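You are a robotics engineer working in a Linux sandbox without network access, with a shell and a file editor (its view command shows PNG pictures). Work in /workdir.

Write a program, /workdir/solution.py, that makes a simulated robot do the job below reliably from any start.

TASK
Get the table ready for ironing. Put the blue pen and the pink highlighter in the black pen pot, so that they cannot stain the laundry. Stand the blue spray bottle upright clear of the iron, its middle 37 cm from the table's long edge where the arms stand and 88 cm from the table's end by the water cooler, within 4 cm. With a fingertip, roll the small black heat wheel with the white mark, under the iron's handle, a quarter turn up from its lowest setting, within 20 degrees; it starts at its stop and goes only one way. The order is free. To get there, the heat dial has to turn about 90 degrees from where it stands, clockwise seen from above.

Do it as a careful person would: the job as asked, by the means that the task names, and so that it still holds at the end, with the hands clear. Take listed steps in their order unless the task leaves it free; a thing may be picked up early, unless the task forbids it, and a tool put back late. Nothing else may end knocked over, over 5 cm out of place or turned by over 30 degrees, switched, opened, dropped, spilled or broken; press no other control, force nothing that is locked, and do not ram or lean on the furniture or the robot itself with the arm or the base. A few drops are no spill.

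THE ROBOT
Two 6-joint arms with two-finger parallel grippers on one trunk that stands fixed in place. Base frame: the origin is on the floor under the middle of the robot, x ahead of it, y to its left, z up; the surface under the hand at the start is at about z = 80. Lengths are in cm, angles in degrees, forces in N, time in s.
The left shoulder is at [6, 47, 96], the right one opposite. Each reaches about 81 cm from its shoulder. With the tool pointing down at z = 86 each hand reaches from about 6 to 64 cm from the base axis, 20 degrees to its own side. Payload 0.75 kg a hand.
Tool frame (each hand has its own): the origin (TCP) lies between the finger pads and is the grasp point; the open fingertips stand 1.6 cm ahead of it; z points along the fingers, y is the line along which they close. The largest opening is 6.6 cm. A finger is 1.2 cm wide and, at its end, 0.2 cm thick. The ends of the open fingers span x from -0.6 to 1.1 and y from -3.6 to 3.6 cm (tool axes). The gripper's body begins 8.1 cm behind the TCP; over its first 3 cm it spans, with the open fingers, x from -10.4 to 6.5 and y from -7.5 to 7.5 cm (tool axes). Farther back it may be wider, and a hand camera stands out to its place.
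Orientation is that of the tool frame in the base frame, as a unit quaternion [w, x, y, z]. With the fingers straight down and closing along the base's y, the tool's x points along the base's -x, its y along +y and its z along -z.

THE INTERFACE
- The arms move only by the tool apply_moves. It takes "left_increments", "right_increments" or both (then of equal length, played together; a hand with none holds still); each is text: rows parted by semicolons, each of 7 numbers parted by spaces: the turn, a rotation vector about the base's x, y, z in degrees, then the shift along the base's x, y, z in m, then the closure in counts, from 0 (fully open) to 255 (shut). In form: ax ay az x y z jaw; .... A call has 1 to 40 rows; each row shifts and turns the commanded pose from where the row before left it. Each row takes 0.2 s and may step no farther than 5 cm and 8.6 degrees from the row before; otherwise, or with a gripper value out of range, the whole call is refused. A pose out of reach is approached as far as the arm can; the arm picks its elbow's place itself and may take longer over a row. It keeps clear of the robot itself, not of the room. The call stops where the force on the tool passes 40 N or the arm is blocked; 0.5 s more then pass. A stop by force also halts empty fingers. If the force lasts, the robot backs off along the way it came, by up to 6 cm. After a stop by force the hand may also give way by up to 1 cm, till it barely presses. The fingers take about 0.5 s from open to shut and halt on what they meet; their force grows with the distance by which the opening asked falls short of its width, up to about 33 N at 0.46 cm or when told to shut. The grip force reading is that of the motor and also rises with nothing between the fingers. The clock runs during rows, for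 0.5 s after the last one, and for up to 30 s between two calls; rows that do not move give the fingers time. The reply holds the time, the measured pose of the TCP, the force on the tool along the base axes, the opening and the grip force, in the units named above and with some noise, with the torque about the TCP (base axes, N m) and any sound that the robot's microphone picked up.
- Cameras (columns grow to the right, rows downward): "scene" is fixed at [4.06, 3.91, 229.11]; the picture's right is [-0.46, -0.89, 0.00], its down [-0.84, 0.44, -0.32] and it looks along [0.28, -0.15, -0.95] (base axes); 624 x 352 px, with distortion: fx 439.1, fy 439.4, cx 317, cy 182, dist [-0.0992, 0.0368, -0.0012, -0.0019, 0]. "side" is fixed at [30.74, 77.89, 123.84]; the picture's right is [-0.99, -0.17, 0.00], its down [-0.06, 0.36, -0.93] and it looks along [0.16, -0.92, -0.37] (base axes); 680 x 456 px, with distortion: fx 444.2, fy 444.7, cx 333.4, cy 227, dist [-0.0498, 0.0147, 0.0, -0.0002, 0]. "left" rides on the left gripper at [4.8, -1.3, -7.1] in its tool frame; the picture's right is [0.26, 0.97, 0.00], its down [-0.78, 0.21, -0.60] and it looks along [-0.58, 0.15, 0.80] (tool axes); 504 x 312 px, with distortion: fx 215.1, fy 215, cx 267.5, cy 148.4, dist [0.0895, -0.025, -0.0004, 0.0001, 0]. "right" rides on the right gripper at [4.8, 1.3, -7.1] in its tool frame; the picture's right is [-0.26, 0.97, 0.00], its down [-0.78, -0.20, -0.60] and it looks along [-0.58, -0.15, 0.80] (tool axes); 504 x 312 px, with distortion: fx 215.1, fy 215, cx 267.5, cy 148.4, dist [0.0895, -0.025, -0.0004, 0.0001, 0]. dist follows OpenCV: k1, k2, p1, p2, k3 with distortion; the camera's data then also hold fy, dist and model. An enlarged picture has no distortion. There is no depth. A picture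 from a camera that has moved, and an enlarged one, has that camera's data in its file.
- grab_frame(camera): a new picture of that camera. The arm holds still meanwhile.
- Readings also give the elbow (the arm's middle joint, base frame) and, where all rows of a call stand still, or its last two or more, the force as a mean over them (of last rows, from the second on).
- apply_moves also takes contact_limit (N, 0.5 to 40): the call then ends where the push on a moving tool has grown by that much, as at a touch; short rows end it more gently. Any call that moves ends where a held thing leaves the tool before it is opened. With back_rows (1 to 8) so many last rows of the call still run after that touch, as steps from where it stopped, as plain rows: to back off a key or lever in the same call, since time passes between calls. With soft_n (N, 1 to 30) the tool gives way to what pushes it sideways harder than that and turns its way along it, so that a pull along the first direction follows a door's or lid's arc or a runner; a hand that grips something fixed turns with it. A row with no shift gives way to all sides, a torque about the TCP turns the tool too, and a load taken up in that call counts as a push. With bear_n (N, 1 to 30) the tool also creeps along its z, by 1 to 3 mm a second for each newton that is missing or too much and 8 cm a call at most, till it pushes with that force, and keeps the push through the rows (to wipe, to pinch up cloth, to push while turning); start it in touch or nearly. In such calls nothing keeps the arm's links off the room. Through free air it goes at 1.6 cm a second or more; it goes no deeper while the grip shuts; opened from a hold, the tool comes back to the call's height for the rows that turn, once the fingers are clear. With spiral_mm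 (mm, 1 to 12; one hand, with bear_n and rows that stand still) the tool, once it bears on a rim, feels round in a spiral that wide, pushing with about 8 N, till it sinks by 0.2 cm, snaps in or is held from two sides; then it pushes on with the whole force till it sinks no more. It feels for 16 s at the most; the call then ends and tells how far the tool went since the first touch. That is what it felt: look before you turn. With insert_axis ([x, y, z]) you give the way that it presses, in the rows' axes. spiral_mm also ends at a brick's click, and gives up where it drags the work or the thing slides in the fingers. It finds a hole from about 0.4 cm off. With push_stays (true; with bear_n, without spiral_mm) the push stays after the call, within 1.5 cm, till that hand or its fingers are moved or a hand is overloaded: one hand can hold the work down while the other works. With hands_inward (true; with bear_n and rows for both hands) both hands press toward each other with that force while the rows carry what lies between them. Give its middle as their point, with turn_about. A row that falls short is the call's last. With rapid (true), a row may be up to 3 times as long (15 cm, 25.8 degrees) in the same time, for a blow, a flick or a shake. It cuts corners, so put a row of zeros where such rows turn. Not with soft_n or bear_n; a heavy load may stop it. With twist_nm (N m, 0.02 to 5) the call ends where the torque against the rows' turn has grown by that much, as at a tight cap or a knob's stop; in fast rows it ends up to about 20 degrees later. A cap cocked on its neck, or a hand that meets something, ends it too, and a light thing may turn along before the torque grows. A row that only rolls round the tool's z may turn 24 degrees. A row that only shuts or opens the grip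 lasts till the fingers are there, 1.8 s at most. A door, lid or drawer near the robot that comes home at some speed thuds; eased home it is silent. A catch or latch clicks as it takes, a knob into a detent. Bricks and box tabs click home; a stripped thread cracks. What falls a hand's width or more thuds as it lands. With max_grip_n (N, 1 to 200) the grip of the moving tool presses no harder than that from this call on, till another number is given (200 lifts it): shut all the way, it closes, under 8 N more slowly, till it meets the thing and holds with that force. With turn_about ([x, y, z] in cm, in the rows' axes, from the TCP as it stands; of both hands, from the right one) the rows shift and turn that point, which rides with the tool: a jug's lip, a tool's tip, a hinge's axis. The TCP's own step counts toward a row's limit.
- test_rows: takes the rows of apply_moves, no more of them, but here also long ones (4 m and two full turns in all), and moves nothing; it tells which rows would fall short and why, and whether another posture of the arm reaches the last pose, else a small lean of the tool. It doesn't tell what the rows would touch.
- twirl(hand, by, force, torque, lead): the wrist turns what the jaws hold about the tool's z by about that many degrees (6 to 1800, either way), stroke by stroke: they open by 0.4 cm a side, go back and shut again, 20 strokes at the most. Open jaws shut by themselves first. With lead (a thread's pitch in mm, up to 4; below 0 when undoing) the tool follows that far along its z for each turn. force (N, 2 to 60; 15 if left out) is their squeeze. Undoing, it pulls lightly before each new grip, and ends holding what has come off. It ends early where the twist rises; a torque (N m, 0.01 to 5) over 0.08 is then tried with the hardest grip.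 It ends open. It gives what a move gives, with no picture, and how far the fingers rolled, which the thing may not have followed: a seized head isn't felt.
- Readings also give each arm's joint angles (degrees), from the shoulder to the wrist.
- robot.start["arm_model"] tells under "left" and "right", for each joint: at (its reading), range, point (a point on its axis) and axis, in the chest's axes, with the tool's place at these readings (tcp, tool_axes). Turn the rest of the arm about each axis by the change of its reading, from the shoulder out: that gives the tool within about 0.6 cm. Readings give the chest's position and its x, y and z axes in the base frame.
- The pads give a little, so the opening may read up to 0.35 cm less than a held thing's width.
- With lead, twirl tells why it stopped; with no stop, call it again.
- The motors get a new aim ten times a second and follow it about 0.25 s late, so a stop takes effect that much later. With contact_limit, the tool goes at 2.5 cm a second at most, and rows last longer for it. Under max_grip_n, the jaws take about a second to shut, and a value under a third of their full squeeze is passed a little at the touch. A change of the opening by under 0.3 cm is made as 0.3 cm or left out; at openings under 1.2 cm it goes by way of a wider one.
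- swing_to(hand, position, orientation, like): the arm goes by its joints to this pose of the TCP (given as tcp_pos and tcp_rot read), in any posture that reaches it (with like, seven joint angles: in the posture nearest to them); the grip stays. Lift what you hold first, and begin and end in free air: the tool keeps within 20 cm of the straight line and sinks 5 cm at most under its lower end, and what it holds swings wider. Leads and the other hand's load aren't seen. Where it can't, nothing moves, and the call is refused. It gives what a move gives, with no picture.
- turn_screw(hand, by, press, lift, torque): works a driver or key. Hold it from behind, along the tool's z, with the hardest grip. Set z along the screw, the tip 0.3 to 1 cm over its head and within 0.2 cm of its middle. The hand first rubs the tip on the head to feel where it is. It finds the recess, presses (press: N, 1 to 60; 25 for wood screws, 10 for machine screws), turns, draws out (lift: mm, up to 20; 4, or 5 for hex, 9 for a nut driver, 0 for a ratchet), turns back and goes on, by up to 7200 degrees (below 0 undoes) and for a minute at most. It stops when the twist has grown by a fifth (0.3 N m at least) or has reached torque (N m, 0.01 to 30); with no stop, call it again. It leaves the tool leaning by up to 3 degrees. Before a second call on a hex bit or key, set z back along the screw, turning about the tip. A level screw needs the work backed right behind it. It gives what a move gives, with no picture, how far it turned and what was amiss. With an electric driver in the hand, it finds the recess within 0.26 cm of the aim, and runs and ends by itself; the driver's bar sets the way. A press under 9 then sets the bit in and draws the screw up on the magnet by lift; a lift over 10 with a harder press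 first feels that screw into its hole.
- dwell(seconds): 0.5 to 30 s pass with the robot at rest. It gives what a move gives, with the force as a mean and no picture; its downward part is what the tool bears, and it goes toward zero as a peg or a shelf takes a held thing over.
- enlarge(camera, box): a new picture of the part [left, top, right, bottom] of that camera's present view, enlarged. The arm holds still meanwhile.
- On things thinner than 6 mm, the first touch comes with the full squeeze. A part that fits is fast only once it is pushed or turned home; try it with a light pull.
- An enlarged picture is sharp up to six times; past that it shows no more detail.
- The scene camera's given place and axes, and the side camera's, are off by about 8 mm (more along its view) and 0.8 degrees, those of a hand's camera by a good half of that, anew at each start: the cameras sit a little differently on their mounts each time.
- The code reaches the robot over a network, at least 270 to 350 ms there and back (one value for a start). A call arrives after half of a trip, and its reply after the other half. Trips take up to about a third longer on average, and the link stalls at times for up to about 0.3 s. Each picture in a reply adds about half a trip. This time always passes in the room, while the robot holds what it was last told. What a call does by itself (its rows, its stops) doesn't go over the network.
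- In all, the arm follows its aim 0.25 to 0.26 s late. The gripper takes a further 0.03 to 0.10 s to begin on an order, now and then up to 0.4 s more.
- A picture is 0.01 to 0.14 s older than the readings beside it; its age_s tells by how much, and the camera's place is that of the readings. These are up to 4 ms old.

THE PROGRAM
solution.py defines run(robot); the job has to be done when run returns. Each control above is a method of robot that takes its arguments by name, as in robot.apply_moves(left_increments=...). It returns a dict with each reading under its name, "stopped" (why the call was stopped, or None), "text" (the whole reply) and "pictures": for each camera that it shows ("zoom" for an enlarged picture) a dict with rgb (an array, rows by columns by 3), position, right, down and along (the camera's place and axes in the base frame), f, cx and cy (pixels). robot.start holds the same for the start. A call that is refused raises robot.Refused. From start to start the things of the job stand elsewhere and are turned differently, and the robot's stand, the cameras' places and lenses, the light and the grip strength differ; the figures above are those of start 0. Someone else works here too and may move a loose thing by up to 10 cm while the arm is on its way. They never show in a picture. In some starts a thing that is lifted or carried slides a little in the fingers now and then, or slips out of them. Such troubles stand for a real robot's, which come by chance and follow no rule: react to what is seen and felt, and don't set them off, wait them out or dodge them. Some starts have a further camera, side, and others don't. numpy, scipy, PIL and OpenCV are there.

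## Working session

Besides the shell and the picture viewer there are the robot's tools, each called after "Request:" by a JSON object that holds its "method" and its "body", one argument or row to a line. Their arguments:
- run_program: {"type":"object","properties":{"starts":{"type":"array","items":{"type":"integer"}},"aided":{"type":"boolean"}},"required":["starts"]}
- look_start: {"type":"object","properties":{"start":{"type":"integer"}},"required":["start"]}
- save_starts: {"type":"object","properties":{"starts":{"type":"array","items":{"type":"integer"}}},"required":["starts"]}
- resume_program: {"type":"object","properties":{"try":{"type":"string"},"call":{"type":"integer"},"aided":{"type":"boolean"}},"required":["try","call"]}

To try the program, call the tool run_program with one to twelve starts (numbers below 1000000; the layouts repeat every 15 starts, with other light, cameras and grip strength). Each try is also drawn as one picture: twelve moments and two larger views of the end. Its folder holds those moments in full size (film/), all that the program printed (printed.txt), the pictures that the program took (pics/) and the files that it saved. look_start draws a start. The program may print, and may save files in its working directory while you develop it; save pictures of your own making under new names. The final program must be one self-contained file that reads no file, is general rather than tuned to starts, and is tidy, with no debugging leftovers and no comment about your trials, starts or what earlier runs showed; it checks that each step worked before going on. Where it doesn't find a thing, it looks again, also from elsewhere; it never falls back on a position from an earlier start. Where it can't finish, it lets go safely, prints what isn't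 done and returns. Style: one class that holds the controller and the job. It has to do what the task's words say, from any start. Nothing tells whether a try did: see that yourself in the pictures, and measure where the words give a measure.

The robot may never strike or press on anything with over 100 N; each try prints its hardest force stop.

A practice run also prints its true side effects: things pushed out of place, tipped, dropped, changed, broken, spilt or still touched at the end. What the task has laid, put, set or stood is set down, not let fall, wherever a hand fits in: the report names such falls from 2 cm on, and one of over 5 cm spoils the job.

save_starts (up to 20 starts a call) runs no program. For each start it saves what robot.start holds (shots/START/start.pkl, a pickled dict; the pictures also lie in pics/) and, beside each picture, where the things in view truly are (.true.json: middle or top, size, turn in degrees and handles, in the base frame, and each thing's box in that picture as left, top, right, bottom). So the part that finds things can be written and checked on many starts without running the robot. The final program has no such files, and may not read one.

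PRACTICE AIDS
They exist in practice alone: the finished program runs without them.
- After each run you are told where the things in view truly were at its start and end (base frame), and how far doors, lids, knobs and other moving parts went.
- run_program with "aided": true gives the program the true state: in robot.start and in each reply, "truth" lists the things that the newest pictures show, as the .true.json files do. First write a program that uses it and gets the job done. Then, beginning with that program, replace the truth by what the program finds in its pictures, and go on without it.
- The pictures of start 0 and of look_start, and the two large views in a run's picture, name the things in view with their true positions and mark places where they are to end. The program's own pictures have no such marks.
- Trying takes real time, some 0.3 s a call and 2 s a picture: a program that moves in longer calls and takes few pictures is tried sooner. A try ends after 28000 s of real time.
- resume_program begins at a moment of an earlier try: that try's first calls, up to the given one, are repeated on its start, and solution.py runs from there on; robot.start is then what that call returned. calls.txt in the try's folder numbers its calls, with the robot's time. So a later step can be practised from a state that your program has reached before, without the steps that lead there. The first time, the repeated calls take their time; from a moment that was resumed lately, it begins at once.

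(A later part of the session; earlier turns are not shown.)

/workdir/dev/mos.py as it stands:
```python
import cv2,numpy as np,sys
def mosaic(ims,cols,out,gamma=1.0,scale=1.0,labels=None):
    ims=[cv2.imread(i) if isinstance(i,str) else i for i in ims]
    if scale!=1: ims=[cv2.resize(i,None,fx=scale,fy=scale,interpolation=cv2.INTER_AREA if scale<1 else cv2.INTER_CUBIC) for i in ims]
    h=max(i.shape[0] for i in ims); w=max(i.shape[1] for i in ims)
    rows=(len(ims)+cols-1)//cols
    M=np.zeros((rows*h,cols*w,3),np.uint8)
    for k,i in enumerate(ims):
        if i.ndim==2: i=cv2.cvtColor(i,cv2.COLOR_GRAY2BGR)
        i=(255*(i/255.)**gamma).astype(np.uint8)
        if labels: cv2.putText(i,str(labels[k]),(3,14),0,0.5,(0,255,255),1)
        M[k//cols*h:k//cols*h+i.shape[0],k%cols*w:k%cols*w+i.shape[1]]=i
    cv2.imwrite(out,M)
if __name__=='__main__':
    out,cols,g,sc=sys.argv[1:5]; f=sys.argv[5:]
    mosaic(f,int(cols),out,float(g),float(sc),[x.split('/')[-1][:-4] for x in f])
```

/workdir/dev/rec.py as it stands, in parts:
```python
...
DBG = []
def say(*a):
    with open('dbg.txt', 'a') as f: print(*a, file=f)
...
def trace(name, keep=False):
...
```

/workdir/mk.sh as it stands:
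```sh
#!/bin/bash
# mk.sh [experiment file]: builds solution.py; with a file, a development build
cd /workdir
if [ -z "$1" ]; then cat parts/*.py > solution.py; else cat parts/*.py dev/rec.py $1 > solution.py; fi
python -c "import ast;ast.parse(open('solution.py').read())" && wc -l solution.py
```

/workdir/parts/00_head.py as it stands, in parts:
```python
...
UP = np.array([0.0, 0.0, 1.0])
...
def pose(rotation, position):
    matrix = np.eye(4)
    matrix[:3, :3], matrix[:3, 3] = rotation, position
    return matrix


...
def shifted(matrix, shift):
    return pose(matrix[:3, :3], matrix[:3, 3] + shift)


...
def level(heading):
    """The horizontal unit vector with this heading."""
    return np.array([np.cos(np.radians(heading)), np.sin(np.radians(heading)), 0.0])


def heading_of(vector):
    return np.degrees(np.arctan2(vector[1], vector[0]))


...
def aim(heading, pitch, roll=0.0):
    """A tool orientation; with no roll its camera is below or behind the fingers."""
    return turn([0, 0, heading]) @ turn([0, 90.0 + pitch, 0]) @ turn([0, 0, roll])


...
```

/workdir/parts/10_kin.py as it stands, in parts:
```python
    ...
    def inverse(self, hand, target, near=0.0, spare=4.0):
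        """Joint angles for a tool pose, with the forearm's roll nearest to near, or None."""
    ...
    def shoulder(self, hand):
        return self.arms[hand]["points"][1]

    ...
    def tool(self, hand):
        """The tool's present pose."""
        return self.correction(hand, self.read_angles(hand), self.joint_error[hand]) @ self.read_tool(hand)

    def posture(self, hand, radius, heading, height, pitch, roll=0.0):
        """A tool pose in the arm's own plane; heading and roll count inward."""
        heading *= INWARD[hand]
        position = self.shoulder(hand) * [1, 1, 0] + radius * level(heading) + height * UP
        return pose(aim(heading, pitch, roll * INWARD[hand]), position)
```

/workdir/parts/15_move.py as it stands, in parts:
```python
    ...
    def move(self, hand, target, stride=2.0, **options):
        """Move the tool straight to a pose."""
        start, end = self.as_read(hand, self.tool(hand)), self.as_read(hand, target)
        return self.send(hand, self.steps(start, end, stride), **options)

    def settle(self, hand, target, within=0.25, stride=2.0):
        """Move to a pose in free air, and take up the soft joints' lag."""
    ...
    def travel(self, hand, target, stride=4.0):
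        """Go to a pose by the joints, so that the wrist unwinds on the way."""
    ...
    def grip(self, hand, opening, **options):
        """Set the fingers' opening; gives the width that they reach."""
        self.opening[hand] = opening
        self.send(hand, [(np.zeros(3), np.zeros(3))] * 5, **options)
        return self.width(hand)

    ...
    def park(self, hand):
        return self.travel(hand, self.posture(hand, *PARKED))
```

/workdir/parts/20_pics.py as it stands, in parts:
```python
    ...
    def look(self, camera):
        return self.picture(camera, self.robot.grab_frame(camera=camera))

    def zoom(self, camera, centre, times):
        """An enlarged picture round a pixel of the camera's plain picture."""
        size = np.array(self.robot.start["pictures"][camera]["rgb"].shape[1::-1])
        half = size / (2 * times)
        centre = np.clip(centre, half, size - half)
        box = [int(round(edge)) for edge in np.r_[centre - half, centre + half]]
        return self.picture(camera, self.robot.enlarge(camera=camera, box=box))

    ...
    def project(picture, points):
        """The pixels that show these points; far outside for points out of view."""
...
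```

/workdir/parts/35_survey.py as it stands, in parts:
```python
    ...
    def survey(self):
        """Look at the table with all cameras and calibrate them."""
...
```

```bash
cd /workdir/runs/006_start2; cut -c1-200 dbg.txt; python ../../dev/mos.py /workdir/v/a.png 4 1 0.8 $(ls pics/*.png | tail -n +5)
```

```text
> travel left <28.13 62.49 112.00 h35 p90.0 r0> 
      #1 t5 l rows19 <28.45 62.81 112.06 h-91 p88.6 r-126> F [12  7  8] w 6.6 0 q [-36 -14  94   1 101  -1]  
> travel right <28.13 -62.49 112.00 h-35 p90.0 r-0> 
      #2 t7 r rows5 <28.55 -62.87 112.04 h-35 p89.1 r-0> F [10 -8  6] w 6.6 0 q [-35 -14  94  -1 101   0]  
      #3 grab_frame {'camera': 'scene'}
      #4 enlarge {'camera': 'scene', 'box': [156, 18, 364, 135]}
      #5 enlarge {'camera': 'scene', 'box': [156, 127, 364, 245]}
      #6 enlarge {'camera': 'scene', 'box': [156, 235, 364, 352]}
      #7 enlarge {'camera': 'scene', 'box': [350, 18, 558, 135]}
      #8 enlarge {'camera': 'scene', 'box': [350, 127, 558, 245]}
      #9 enlarge {'camera': 'scene', 'box': [350, 235, 558, 352]}
> travel left <37.19 29.00 110.00 h-30 p90.0 r0> 
      #10 t14 l rows11 <36.60 29.02 110.43 h-30 p89.5 r0> F [-12   7  -8] w 6.6 0 q [30 -1 82  0 98  1]  
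      #11 grab_frame {'camera': 'left'}
> travel left <42.78 16.15 106.00 h-40 p85.0 r-75> 
      #12 t17 l rows9 <42.83 16.17 105.68 h-28 p85.9 r-62> F [-16  14  -8] w 6.6 0 q [40 22 60 -1 94 75]  
      #13 grab_frame {'camera': 'left'}
> travel left <62.20 20.80 107.00 h-25 p35.0 r-160> 
      #14 t22 l rows15 <62.57 20.31 105.24 h-24 p37.6 r-159> F [14 -8  3] w 6.6 0 q [ 26  22  75  -3  30 163]  
      #15 grab_frame {'camera': 'left'}
> travel left <38.78 24.06 106.00 h-35 p80.0 r80> 
      #16 t31 l rows40 <39.26 24.02 106.91 h-17 p82.7 r93> F [11 -7  2] w 6.6 0 q [ 36   4  84  -2  85 -75]  
      #17 t32 l rows1 <39.01 24.13 106.94 h-15 p83.3 r99> F [13 -9  2] w 6.6 0 q [ 36   4  84  -2  86 -78]  
      #18 grab_frame {'camera': 'left'}
> travel left <48.91 11.00 107.00 h-40 p45.0 r160> 
      #19 t36 l rows14 <48.31 11.55 107.48 h-43 p46.1 r158> F [-11  11  -4] w 6.6 0 q [  39   11   84    4   42 -163]  
      #20 grab_frame {'camera': 'left'}
> travel left <66.15 25.11 107.00 h-20 p40.0 r160> 
      #21 t39 l rows7 <66.01 24.63 106.81 h-21 p40.1 r160> F [-20   8  -5] w 6.6 0 q [  20   27   64    0   39 -161]  
      #22 grab_frame {'camera': 'left'}
> travel left <28.13 62.49 112.00 h35 p90.0 r0> 
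      #23 t49 l rows40 <32.76 62.76 111.98 h19 p89.0 r-0> F [14  7  8] w 6.6 0 q [-30  -9  88  -1 100 -11]  
      #24 t50 l rows4 <28.98 62.97 112.38 h-154 p87.1 r172> F [12  8  8] w 6.6 0 q [-34 -12  91   0 104   0]  
> travel right <37.19 -29.00 110.00 h30 p90.0 r-0> 
      #25 t54 r rows11 <36.87 -29.10 109.99 h30 p89.8 r-0> F [-11  -6  -6] w 6.6 0 q [30  0 82  0 98  0]  
      #26 grab_frame {'camera': 'right'}
> travel right <42.78 -16.15 106.00 h40 p85.0 r75> 
      #27 t57 r rows9 <42.92 -15.98 105.86 h30 p85.6 r64> F [-15 -13  -9] w 6.6 0 q [40 23 59 -1 94 75]  
      #28 grab_frame {'camera': 'right'}
> travel right <62.20 -20.80 107.00 h25 p35.0 r160> 
      #29 t61 r rows15 <62.47 -20.27 104.89 h24 p38.3 r159> F [18  9  2] w 6.6 0 q [ 26  23  75  -3  30 163]  
      #30 grab_frame {'camera': 'right'}
> travel right <38.78 -24.06 106.00 h35 p80.0 r-80> 
      #31 t71 r rows40 <39.60 -23.97 107.30 h16 p82.4 r-92> F [12  9  2] w 6.6 0 q [ 36   4  82  -3  86 -72]  
      #32 t72 r rows1 <38.98 -24.14 107.42 h12 p82.8 r-103> F [13  9  4] w 6.6 0 q [ 36   4  83  -3  87 -78]  
      #33 grab_frame {'camera': 'right'}
> travel right <48.91 -11.00 107.00 h40 p45.0 r-160> 
      #34 t76 r rows14 <48.36 -11.52 107.64 h42 p45.9 r-158> F [-8 -6  0] w 6.6 0 q [  39   11   84    3   41 -163]  
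      #35 grab_frame {'camera': 'right'}
> travel right <66.15 -25.11 107.00 h20 p40.0 r-160> 
      #36 t79 r rows7 <65.89 -24.69 106.74 h21 p40.4 r-160> F [-19  -7  -6] w 6.6 0 q [  20   26   65    0   39 -161]  
      #37 grab_frame {'camera': 'right'}
> travel right <28.13 -62.49 112.00 h-35 p90.0 r-0> 
      #38 t89 r rows40 <32.60 -62.76 111.85 h-62 p88.7 r-43> F [11 -6  6] w 6.6 0 q [-30  -9  89  -1  99 -12]  
      #39 t90 r rows4 <29.00 -62.89 112.31 h153 p87.2 r-172> F [11 -7  6] w 6.6 0 q [-34 -12  91   0 104   0]  
= find_fingertips left [pic:left, pic:left, pic:left, pic:left, pic:left ..6] -> [[202.12  85.62]
 [348.88 122.38]] 0.6s
= find_fingertips right [pic:right, pic:right, pic:right, pic:right, pic:right ..6] -> [[197.12 126.88]
 [354.12  88.62]] 0.5s
= calibrate [pic:scene, pic:scene, pic:scene, pic:scene, pic:scene ..7] {left:[pic:left, pic:left, pic:left, pic:left, pic:left ..6], right:[pic:right, pic:right, pic:right, pic:right, pic:right ..6]}
= survey -> [[pic:scene, pic:scene, pic:scene, pic:scene, pic:scene ..7], {left:[pic:left, pic:left, pic:left, pic:left, pic:left ..6], right:[pic:right, pic:right, pic:right, pic:right, pic:right ..6
{'left': array([ 0.39,  0.74, -0.75, -0.74, -0.11, -1.34]), 'right': array([ 0.17,  0.68, -0.67, -0.78, -0.16, -3.02])} {'left': array([-0.23, -0.15, -0.15, -0.28,  0.17,  0.08]), 'right': array([ 0.2
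> travel left <34.69 87.96 106.00 h55 p45.0 r160> 
      #40 t107 l rows27 <34.49 87.67 106.46 h54 p46.8 r159> F [ 0 -3  5] w 6.6 0 q [ -56    0   99    2   38 -159]  
      #41 grab_frame {'camera': 'left'}
> travel left <25.73 84.08 106.00 h62 p80.0 r0> 
      #42 t114 l rows27 <25.65 84.03 105.71 h62 p81.1 r1> F [ -7 -14  -8] w 6.6 0 q [-62   5  85   1  82   1]  
      #43 grab_frame {'camera': 'left'}
      #44 grab_frame {'camera': 'scene'}
> travel left <48.82 31.15 106.00 h-80 p90.0 r0> 
      #45 t122 l rows28 <48.72 31.64 105.97 h-79 p89.4 r0> F [-17   7  -9] w 6.6 0 q [ 19  19  64   1  98 -58]  
      #46 grab_frame {'camera': 'left'}
> settle left <48.82 31.15 94.00 h-80 p90.0 r0> 
      #47 t125 l rows6 <48.97 31.03 94.51 h-80 p89.4 r0> F [ 2 -1  6] w 6.6 0 q [ 20  21  83   1  76 -58]  
      #48 t126 l rows1 <48.77 31.08 93.96 h-80 p89.9 r-0> F [ 3 -1  6] w 6.6 0 q [ 20  21  84   1  75 -59]  
      #49 grab_frame {'camera': 'left'}
      #50 t129 l rows9 <48.72 31.10 109.45 h-80 p89.4 r0> F [-20   8 -12] w 6.6 0 q [ 20  21  53   1 106 -59]  
> travel left <28.13 62.49 112.00 h35 p90.0 r0> 
      #51 t134 l rows20 <28.60 62.46 111.92 h-168 p88.3 r158> F [12  7  8] w 6.6 0 q [-34 -15  95   0 102   2]  
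> travel right <32.57 -18.38 106.00 h77 p90.0 r0> 
      #52 t138 r rows15 <32.28 -18.70 106.12 h76 p89.3 r0> F [ -9 -10  -4] w 6.6 0 q [ 47   5  84   1  92 -27]  
      #53 grab_frame {'camera': 'right'}
> settle right <32.57 -18.38 94.00 h77 p90.0 r0> 
      #54 t141 r rows7 <32.70 -17.99 94.46 h77 p89.4 r-0> F [2 1 6] w 6.6 0 q [ 47   9 101   1  70 -27]  
      #55 t142 r rows1 <32.47 -18.25 93.90 h77 p89.7 r0> F [2 2 7] w 6.6 0 q [ 47   9 102   1  69 -27]  
      #56 grab_frame {'camera': 'right'}
      #57 t145 r rows9 <32.73 -18.18 108.85 h77 p89.0 r-0> F [-3 -4 -8] w 6.6 0 q [ 47   7  75   1  99 -27]  
> travel right <28.13 -62.49 112.00 h-35 p90.0 r-0> 
      #58 t152 r rows28 <28.52 -62.60 112.62 h-34 p89.1 r0> F [11 -5  7] w 6.6 0 q [-34 -16  94   0 102   3]  
> travel left <48.14 11.65 108.00 h-40 p20.0 r0> 
      #59 t157 l rows20 <48.01 11.77 108.45 h-40 p18.7 r0> F [1 0 7] w 6.6 0 q [ 40   3 108  -1  -2   2]  
> settle left <48.14 11.65 106.00 h-40 p20.0 r0> 
      #60 t158 l rows2 <48.06 11.57 106.01 h-40 p19.9 r-0> F [ 1 -2  8] w 6.6 0 q [ 40   5 110   0  -4   3]  
      #61 enlarge {'camera': 'scene', 'box': [229, 97, 354, 168]}
> travel left <28.13 62.49 112.00 h35 p90.0 r0> 
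      #62 t163 l rows19 <28.42 62.48 111.06 h-152 p88.4 r174> F [ 2  1 -8] w 6.6 0 q [-35 -16  97   1 100   1]  
> travel right <48.14 -11.65 108.00 h40 p20.0 r-0> 
      #63 t168 r rows20 <48.45 -12.64 108.31 h39 p20.5 r0> F [-1  0  7] w 6.6 0 q [ 39   3 107  -8   1  11]  
> settle right <48.14 -11.65 106.00 h40 p20.0 r-0> 
      #64 t169 r rows2 <48.10 -11.63 106.08 h40 p19.9 r-0> F [1 1 6] w 6.6 0 q [ 40   5 109  -1  -4   4]  
      #65 enlarge {'camera': 'scene', 'box': [273, 163, 398, 234]}
> travel right <28.13 -62.49 112.00 h-35 p90.0 r-0> 
      #66 t175 r rows19 <28.45 -62.48 111.33 h-35 p89.1 r-0> F [ 0  0 -7] w 6.6 0 q [-35 -16  96   1 100   4]  
```

View /workdir/v/a.png

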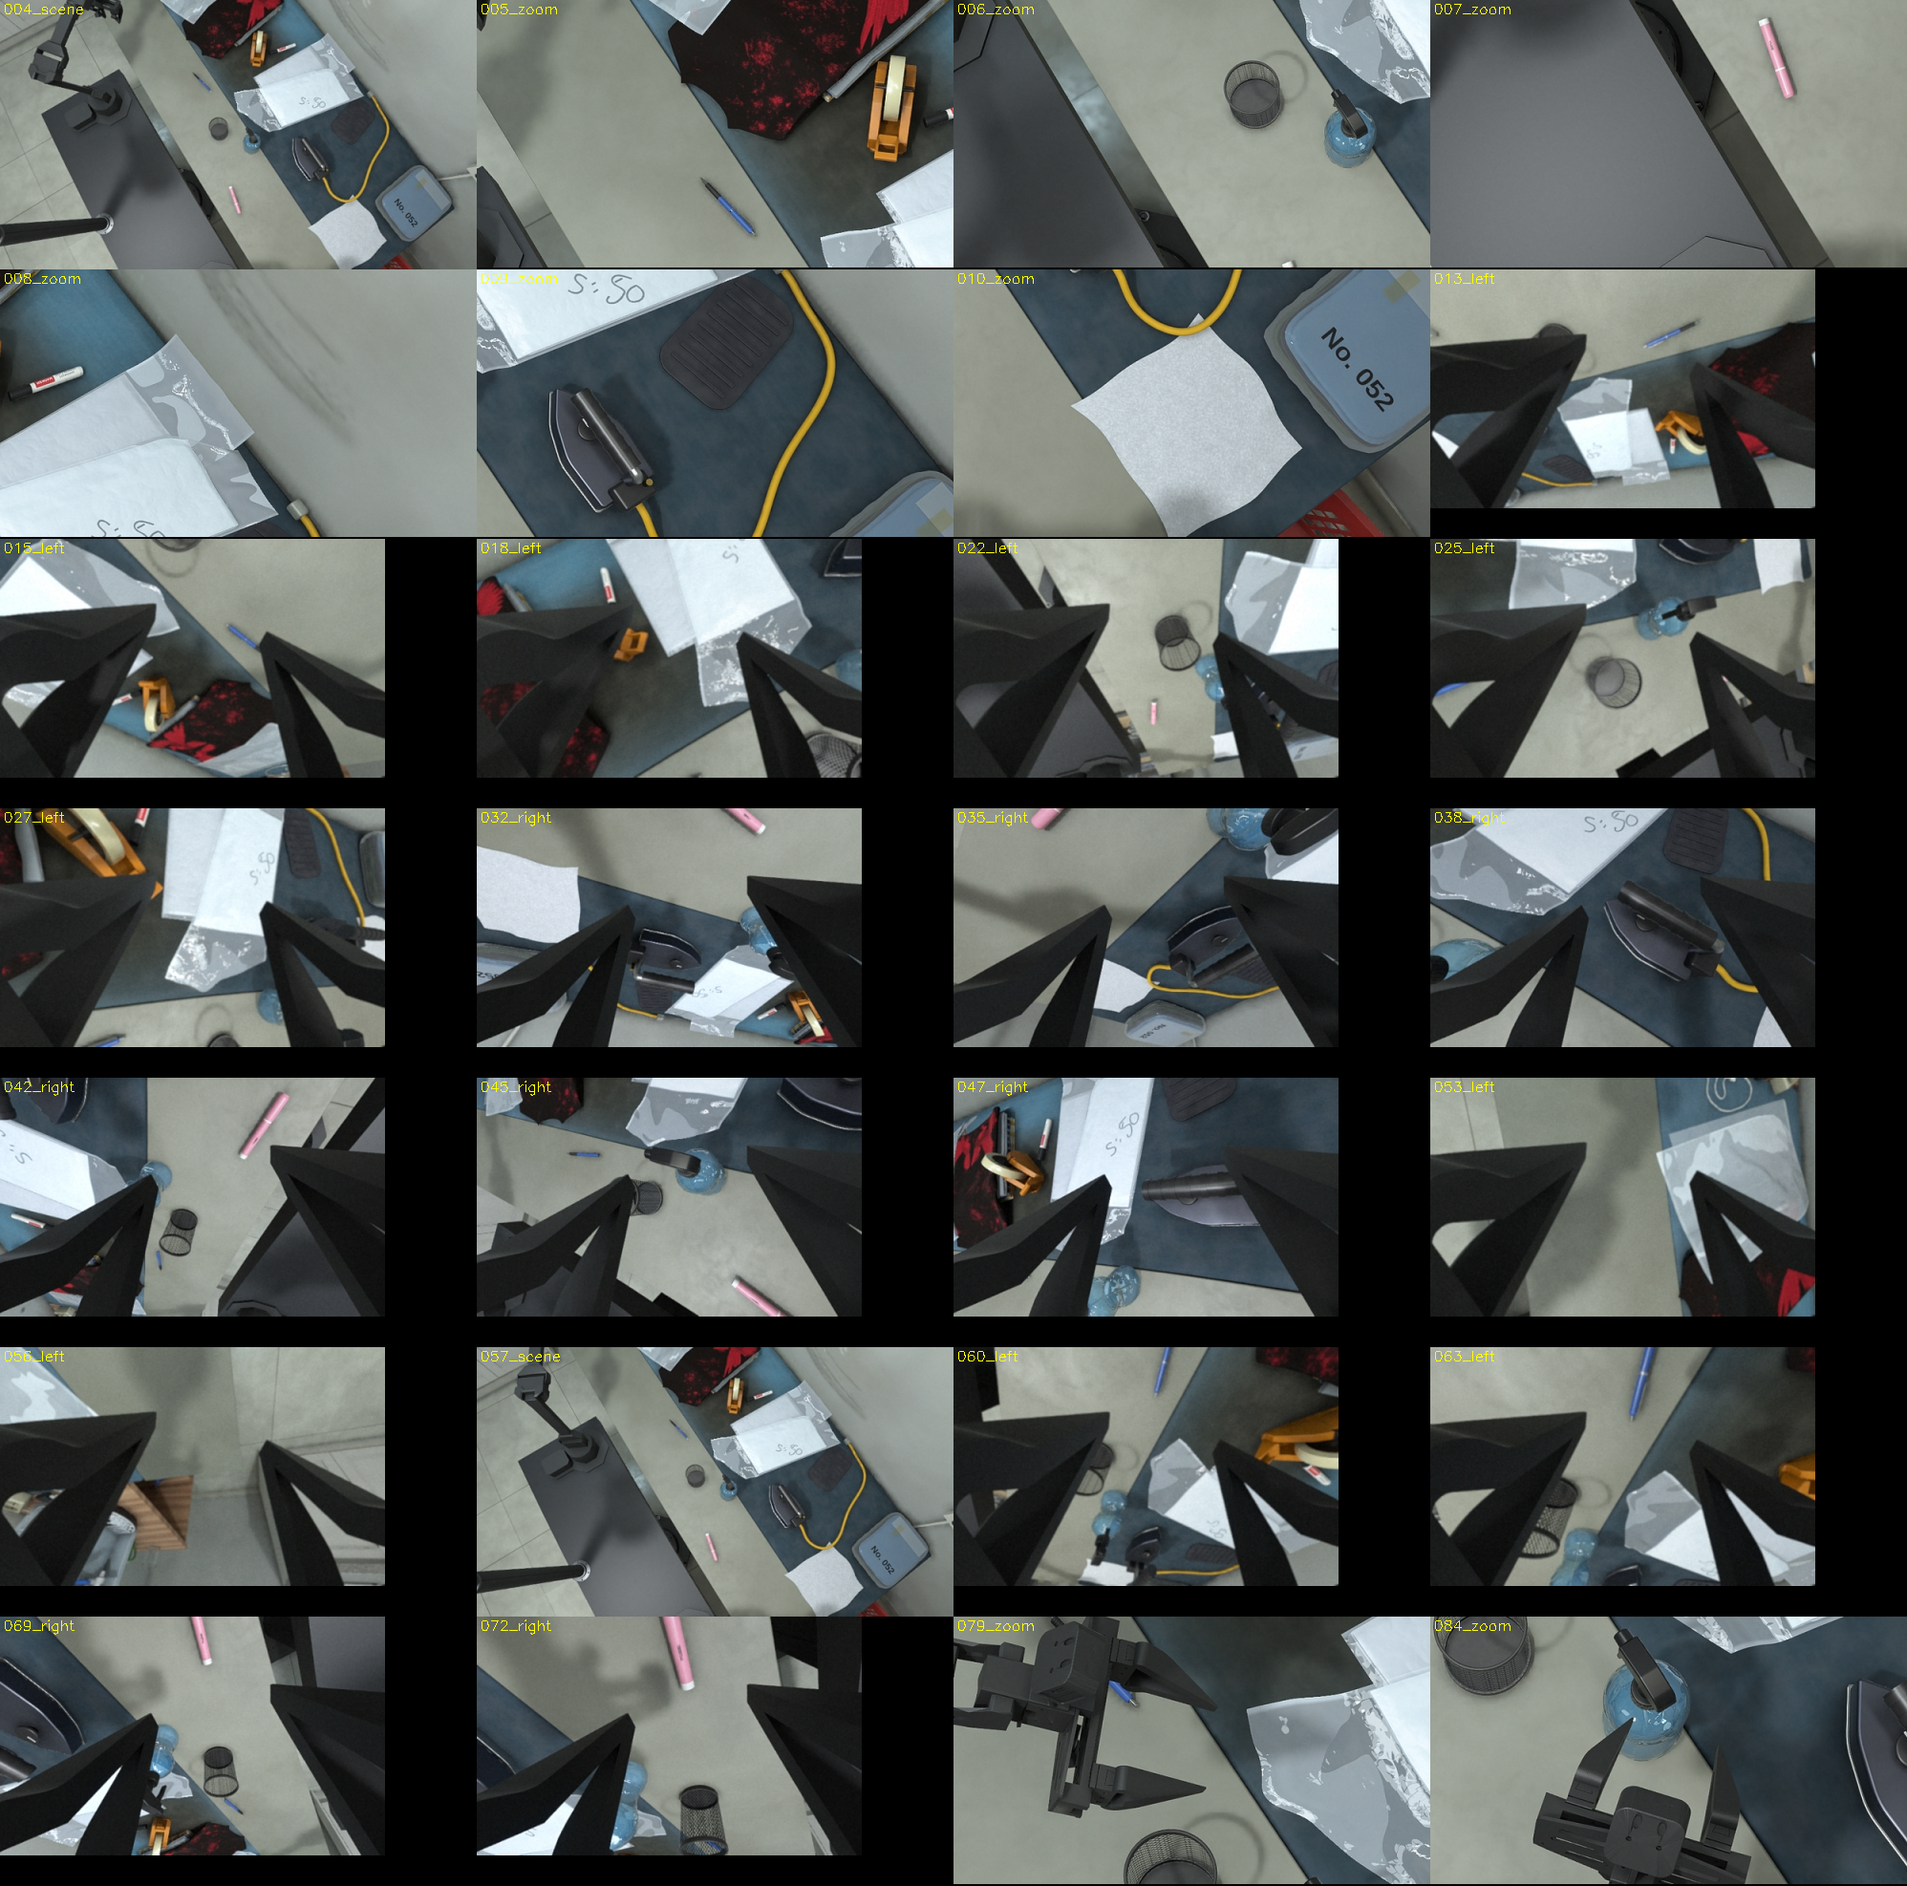

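```bash
cd /workdir; cat > dev/e4.py <<'E'
for n in ('settle','travel'): trace(n)
for n in ('calibrate','find_fingertips','survey'): trace(n,True)
def experiment(j):
    j.survey(); say(j.joint_error,j.camera_error)
    T={t['name']:t for t in j.robot.start['truth']}
    ex=[]
    for p in ((60,-55,104,25,-160),(52,-55,106,75,0)):
        j.travel('left',j.posture('left',*p)); ex.append(('end',j.look('left')))
    plain=j.look('scene')
    for h,n in(('left','pen'),('right','highlighter')):
        if n not in T: continue
        c=np.array(T[n]['centre']); a=heading_of(c-j.shoulder(h)); yaw=a+(T[n]['yaw']-a+90)%180-90
        for z,back in ((106,-6),(94,-2)):
            P=pose(aim(yaw,90),[*(c+back*level(yaw))[:2],z+ (10 if z<100 and min(np.linalg.norm(c[:2]-T[k]['centre'][:2]) for k in('blue spray bottle','pen pot') if k in T)<15 else 0)])
            if j.inverse(h,P) is None: continue
            if z>100: j.travel(h,P)
            else: j.settle(h,P)
            ex.append((n,j.look(h)))
        j.move(h,shifted(j.tool(h),[0,0,110-j.tool(h)[2,3]])); j.park(h)
    for h,p in(('left',(55,40,104,20,0)),('right',(55,40,104,20,0))):
        P=j.posture(h,*p); j.travel(h,shifted(P,[0,0,4])); j.settle(h,shifted(P,[0,0,2]))
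        ex.append(('tips',j.zoom('scene',j.project(plain,P[:3,3]),5),j.tool(h))); j.park(h)
    h='right'; W=np.array(T['packing table']['top'])+[-15,-38,6.5]; a=heading_of(W-j.shoulder(h)); R=aim(a,38,165)
    j.grip(h,0)
    j.travel(h,pose(R,W-12*level(a)+20*UP))
    for back in(12,7,4):
        j.settle(h,pose(R,W-R[:,2]*(back+1.6))); ex.append(('wheel',j.look(h),j.tool(h)))
    DBG.append(('extra',0,(),{},ex))
E
./mk.sh dev/e4.py
```

```text
520 solution.py
```

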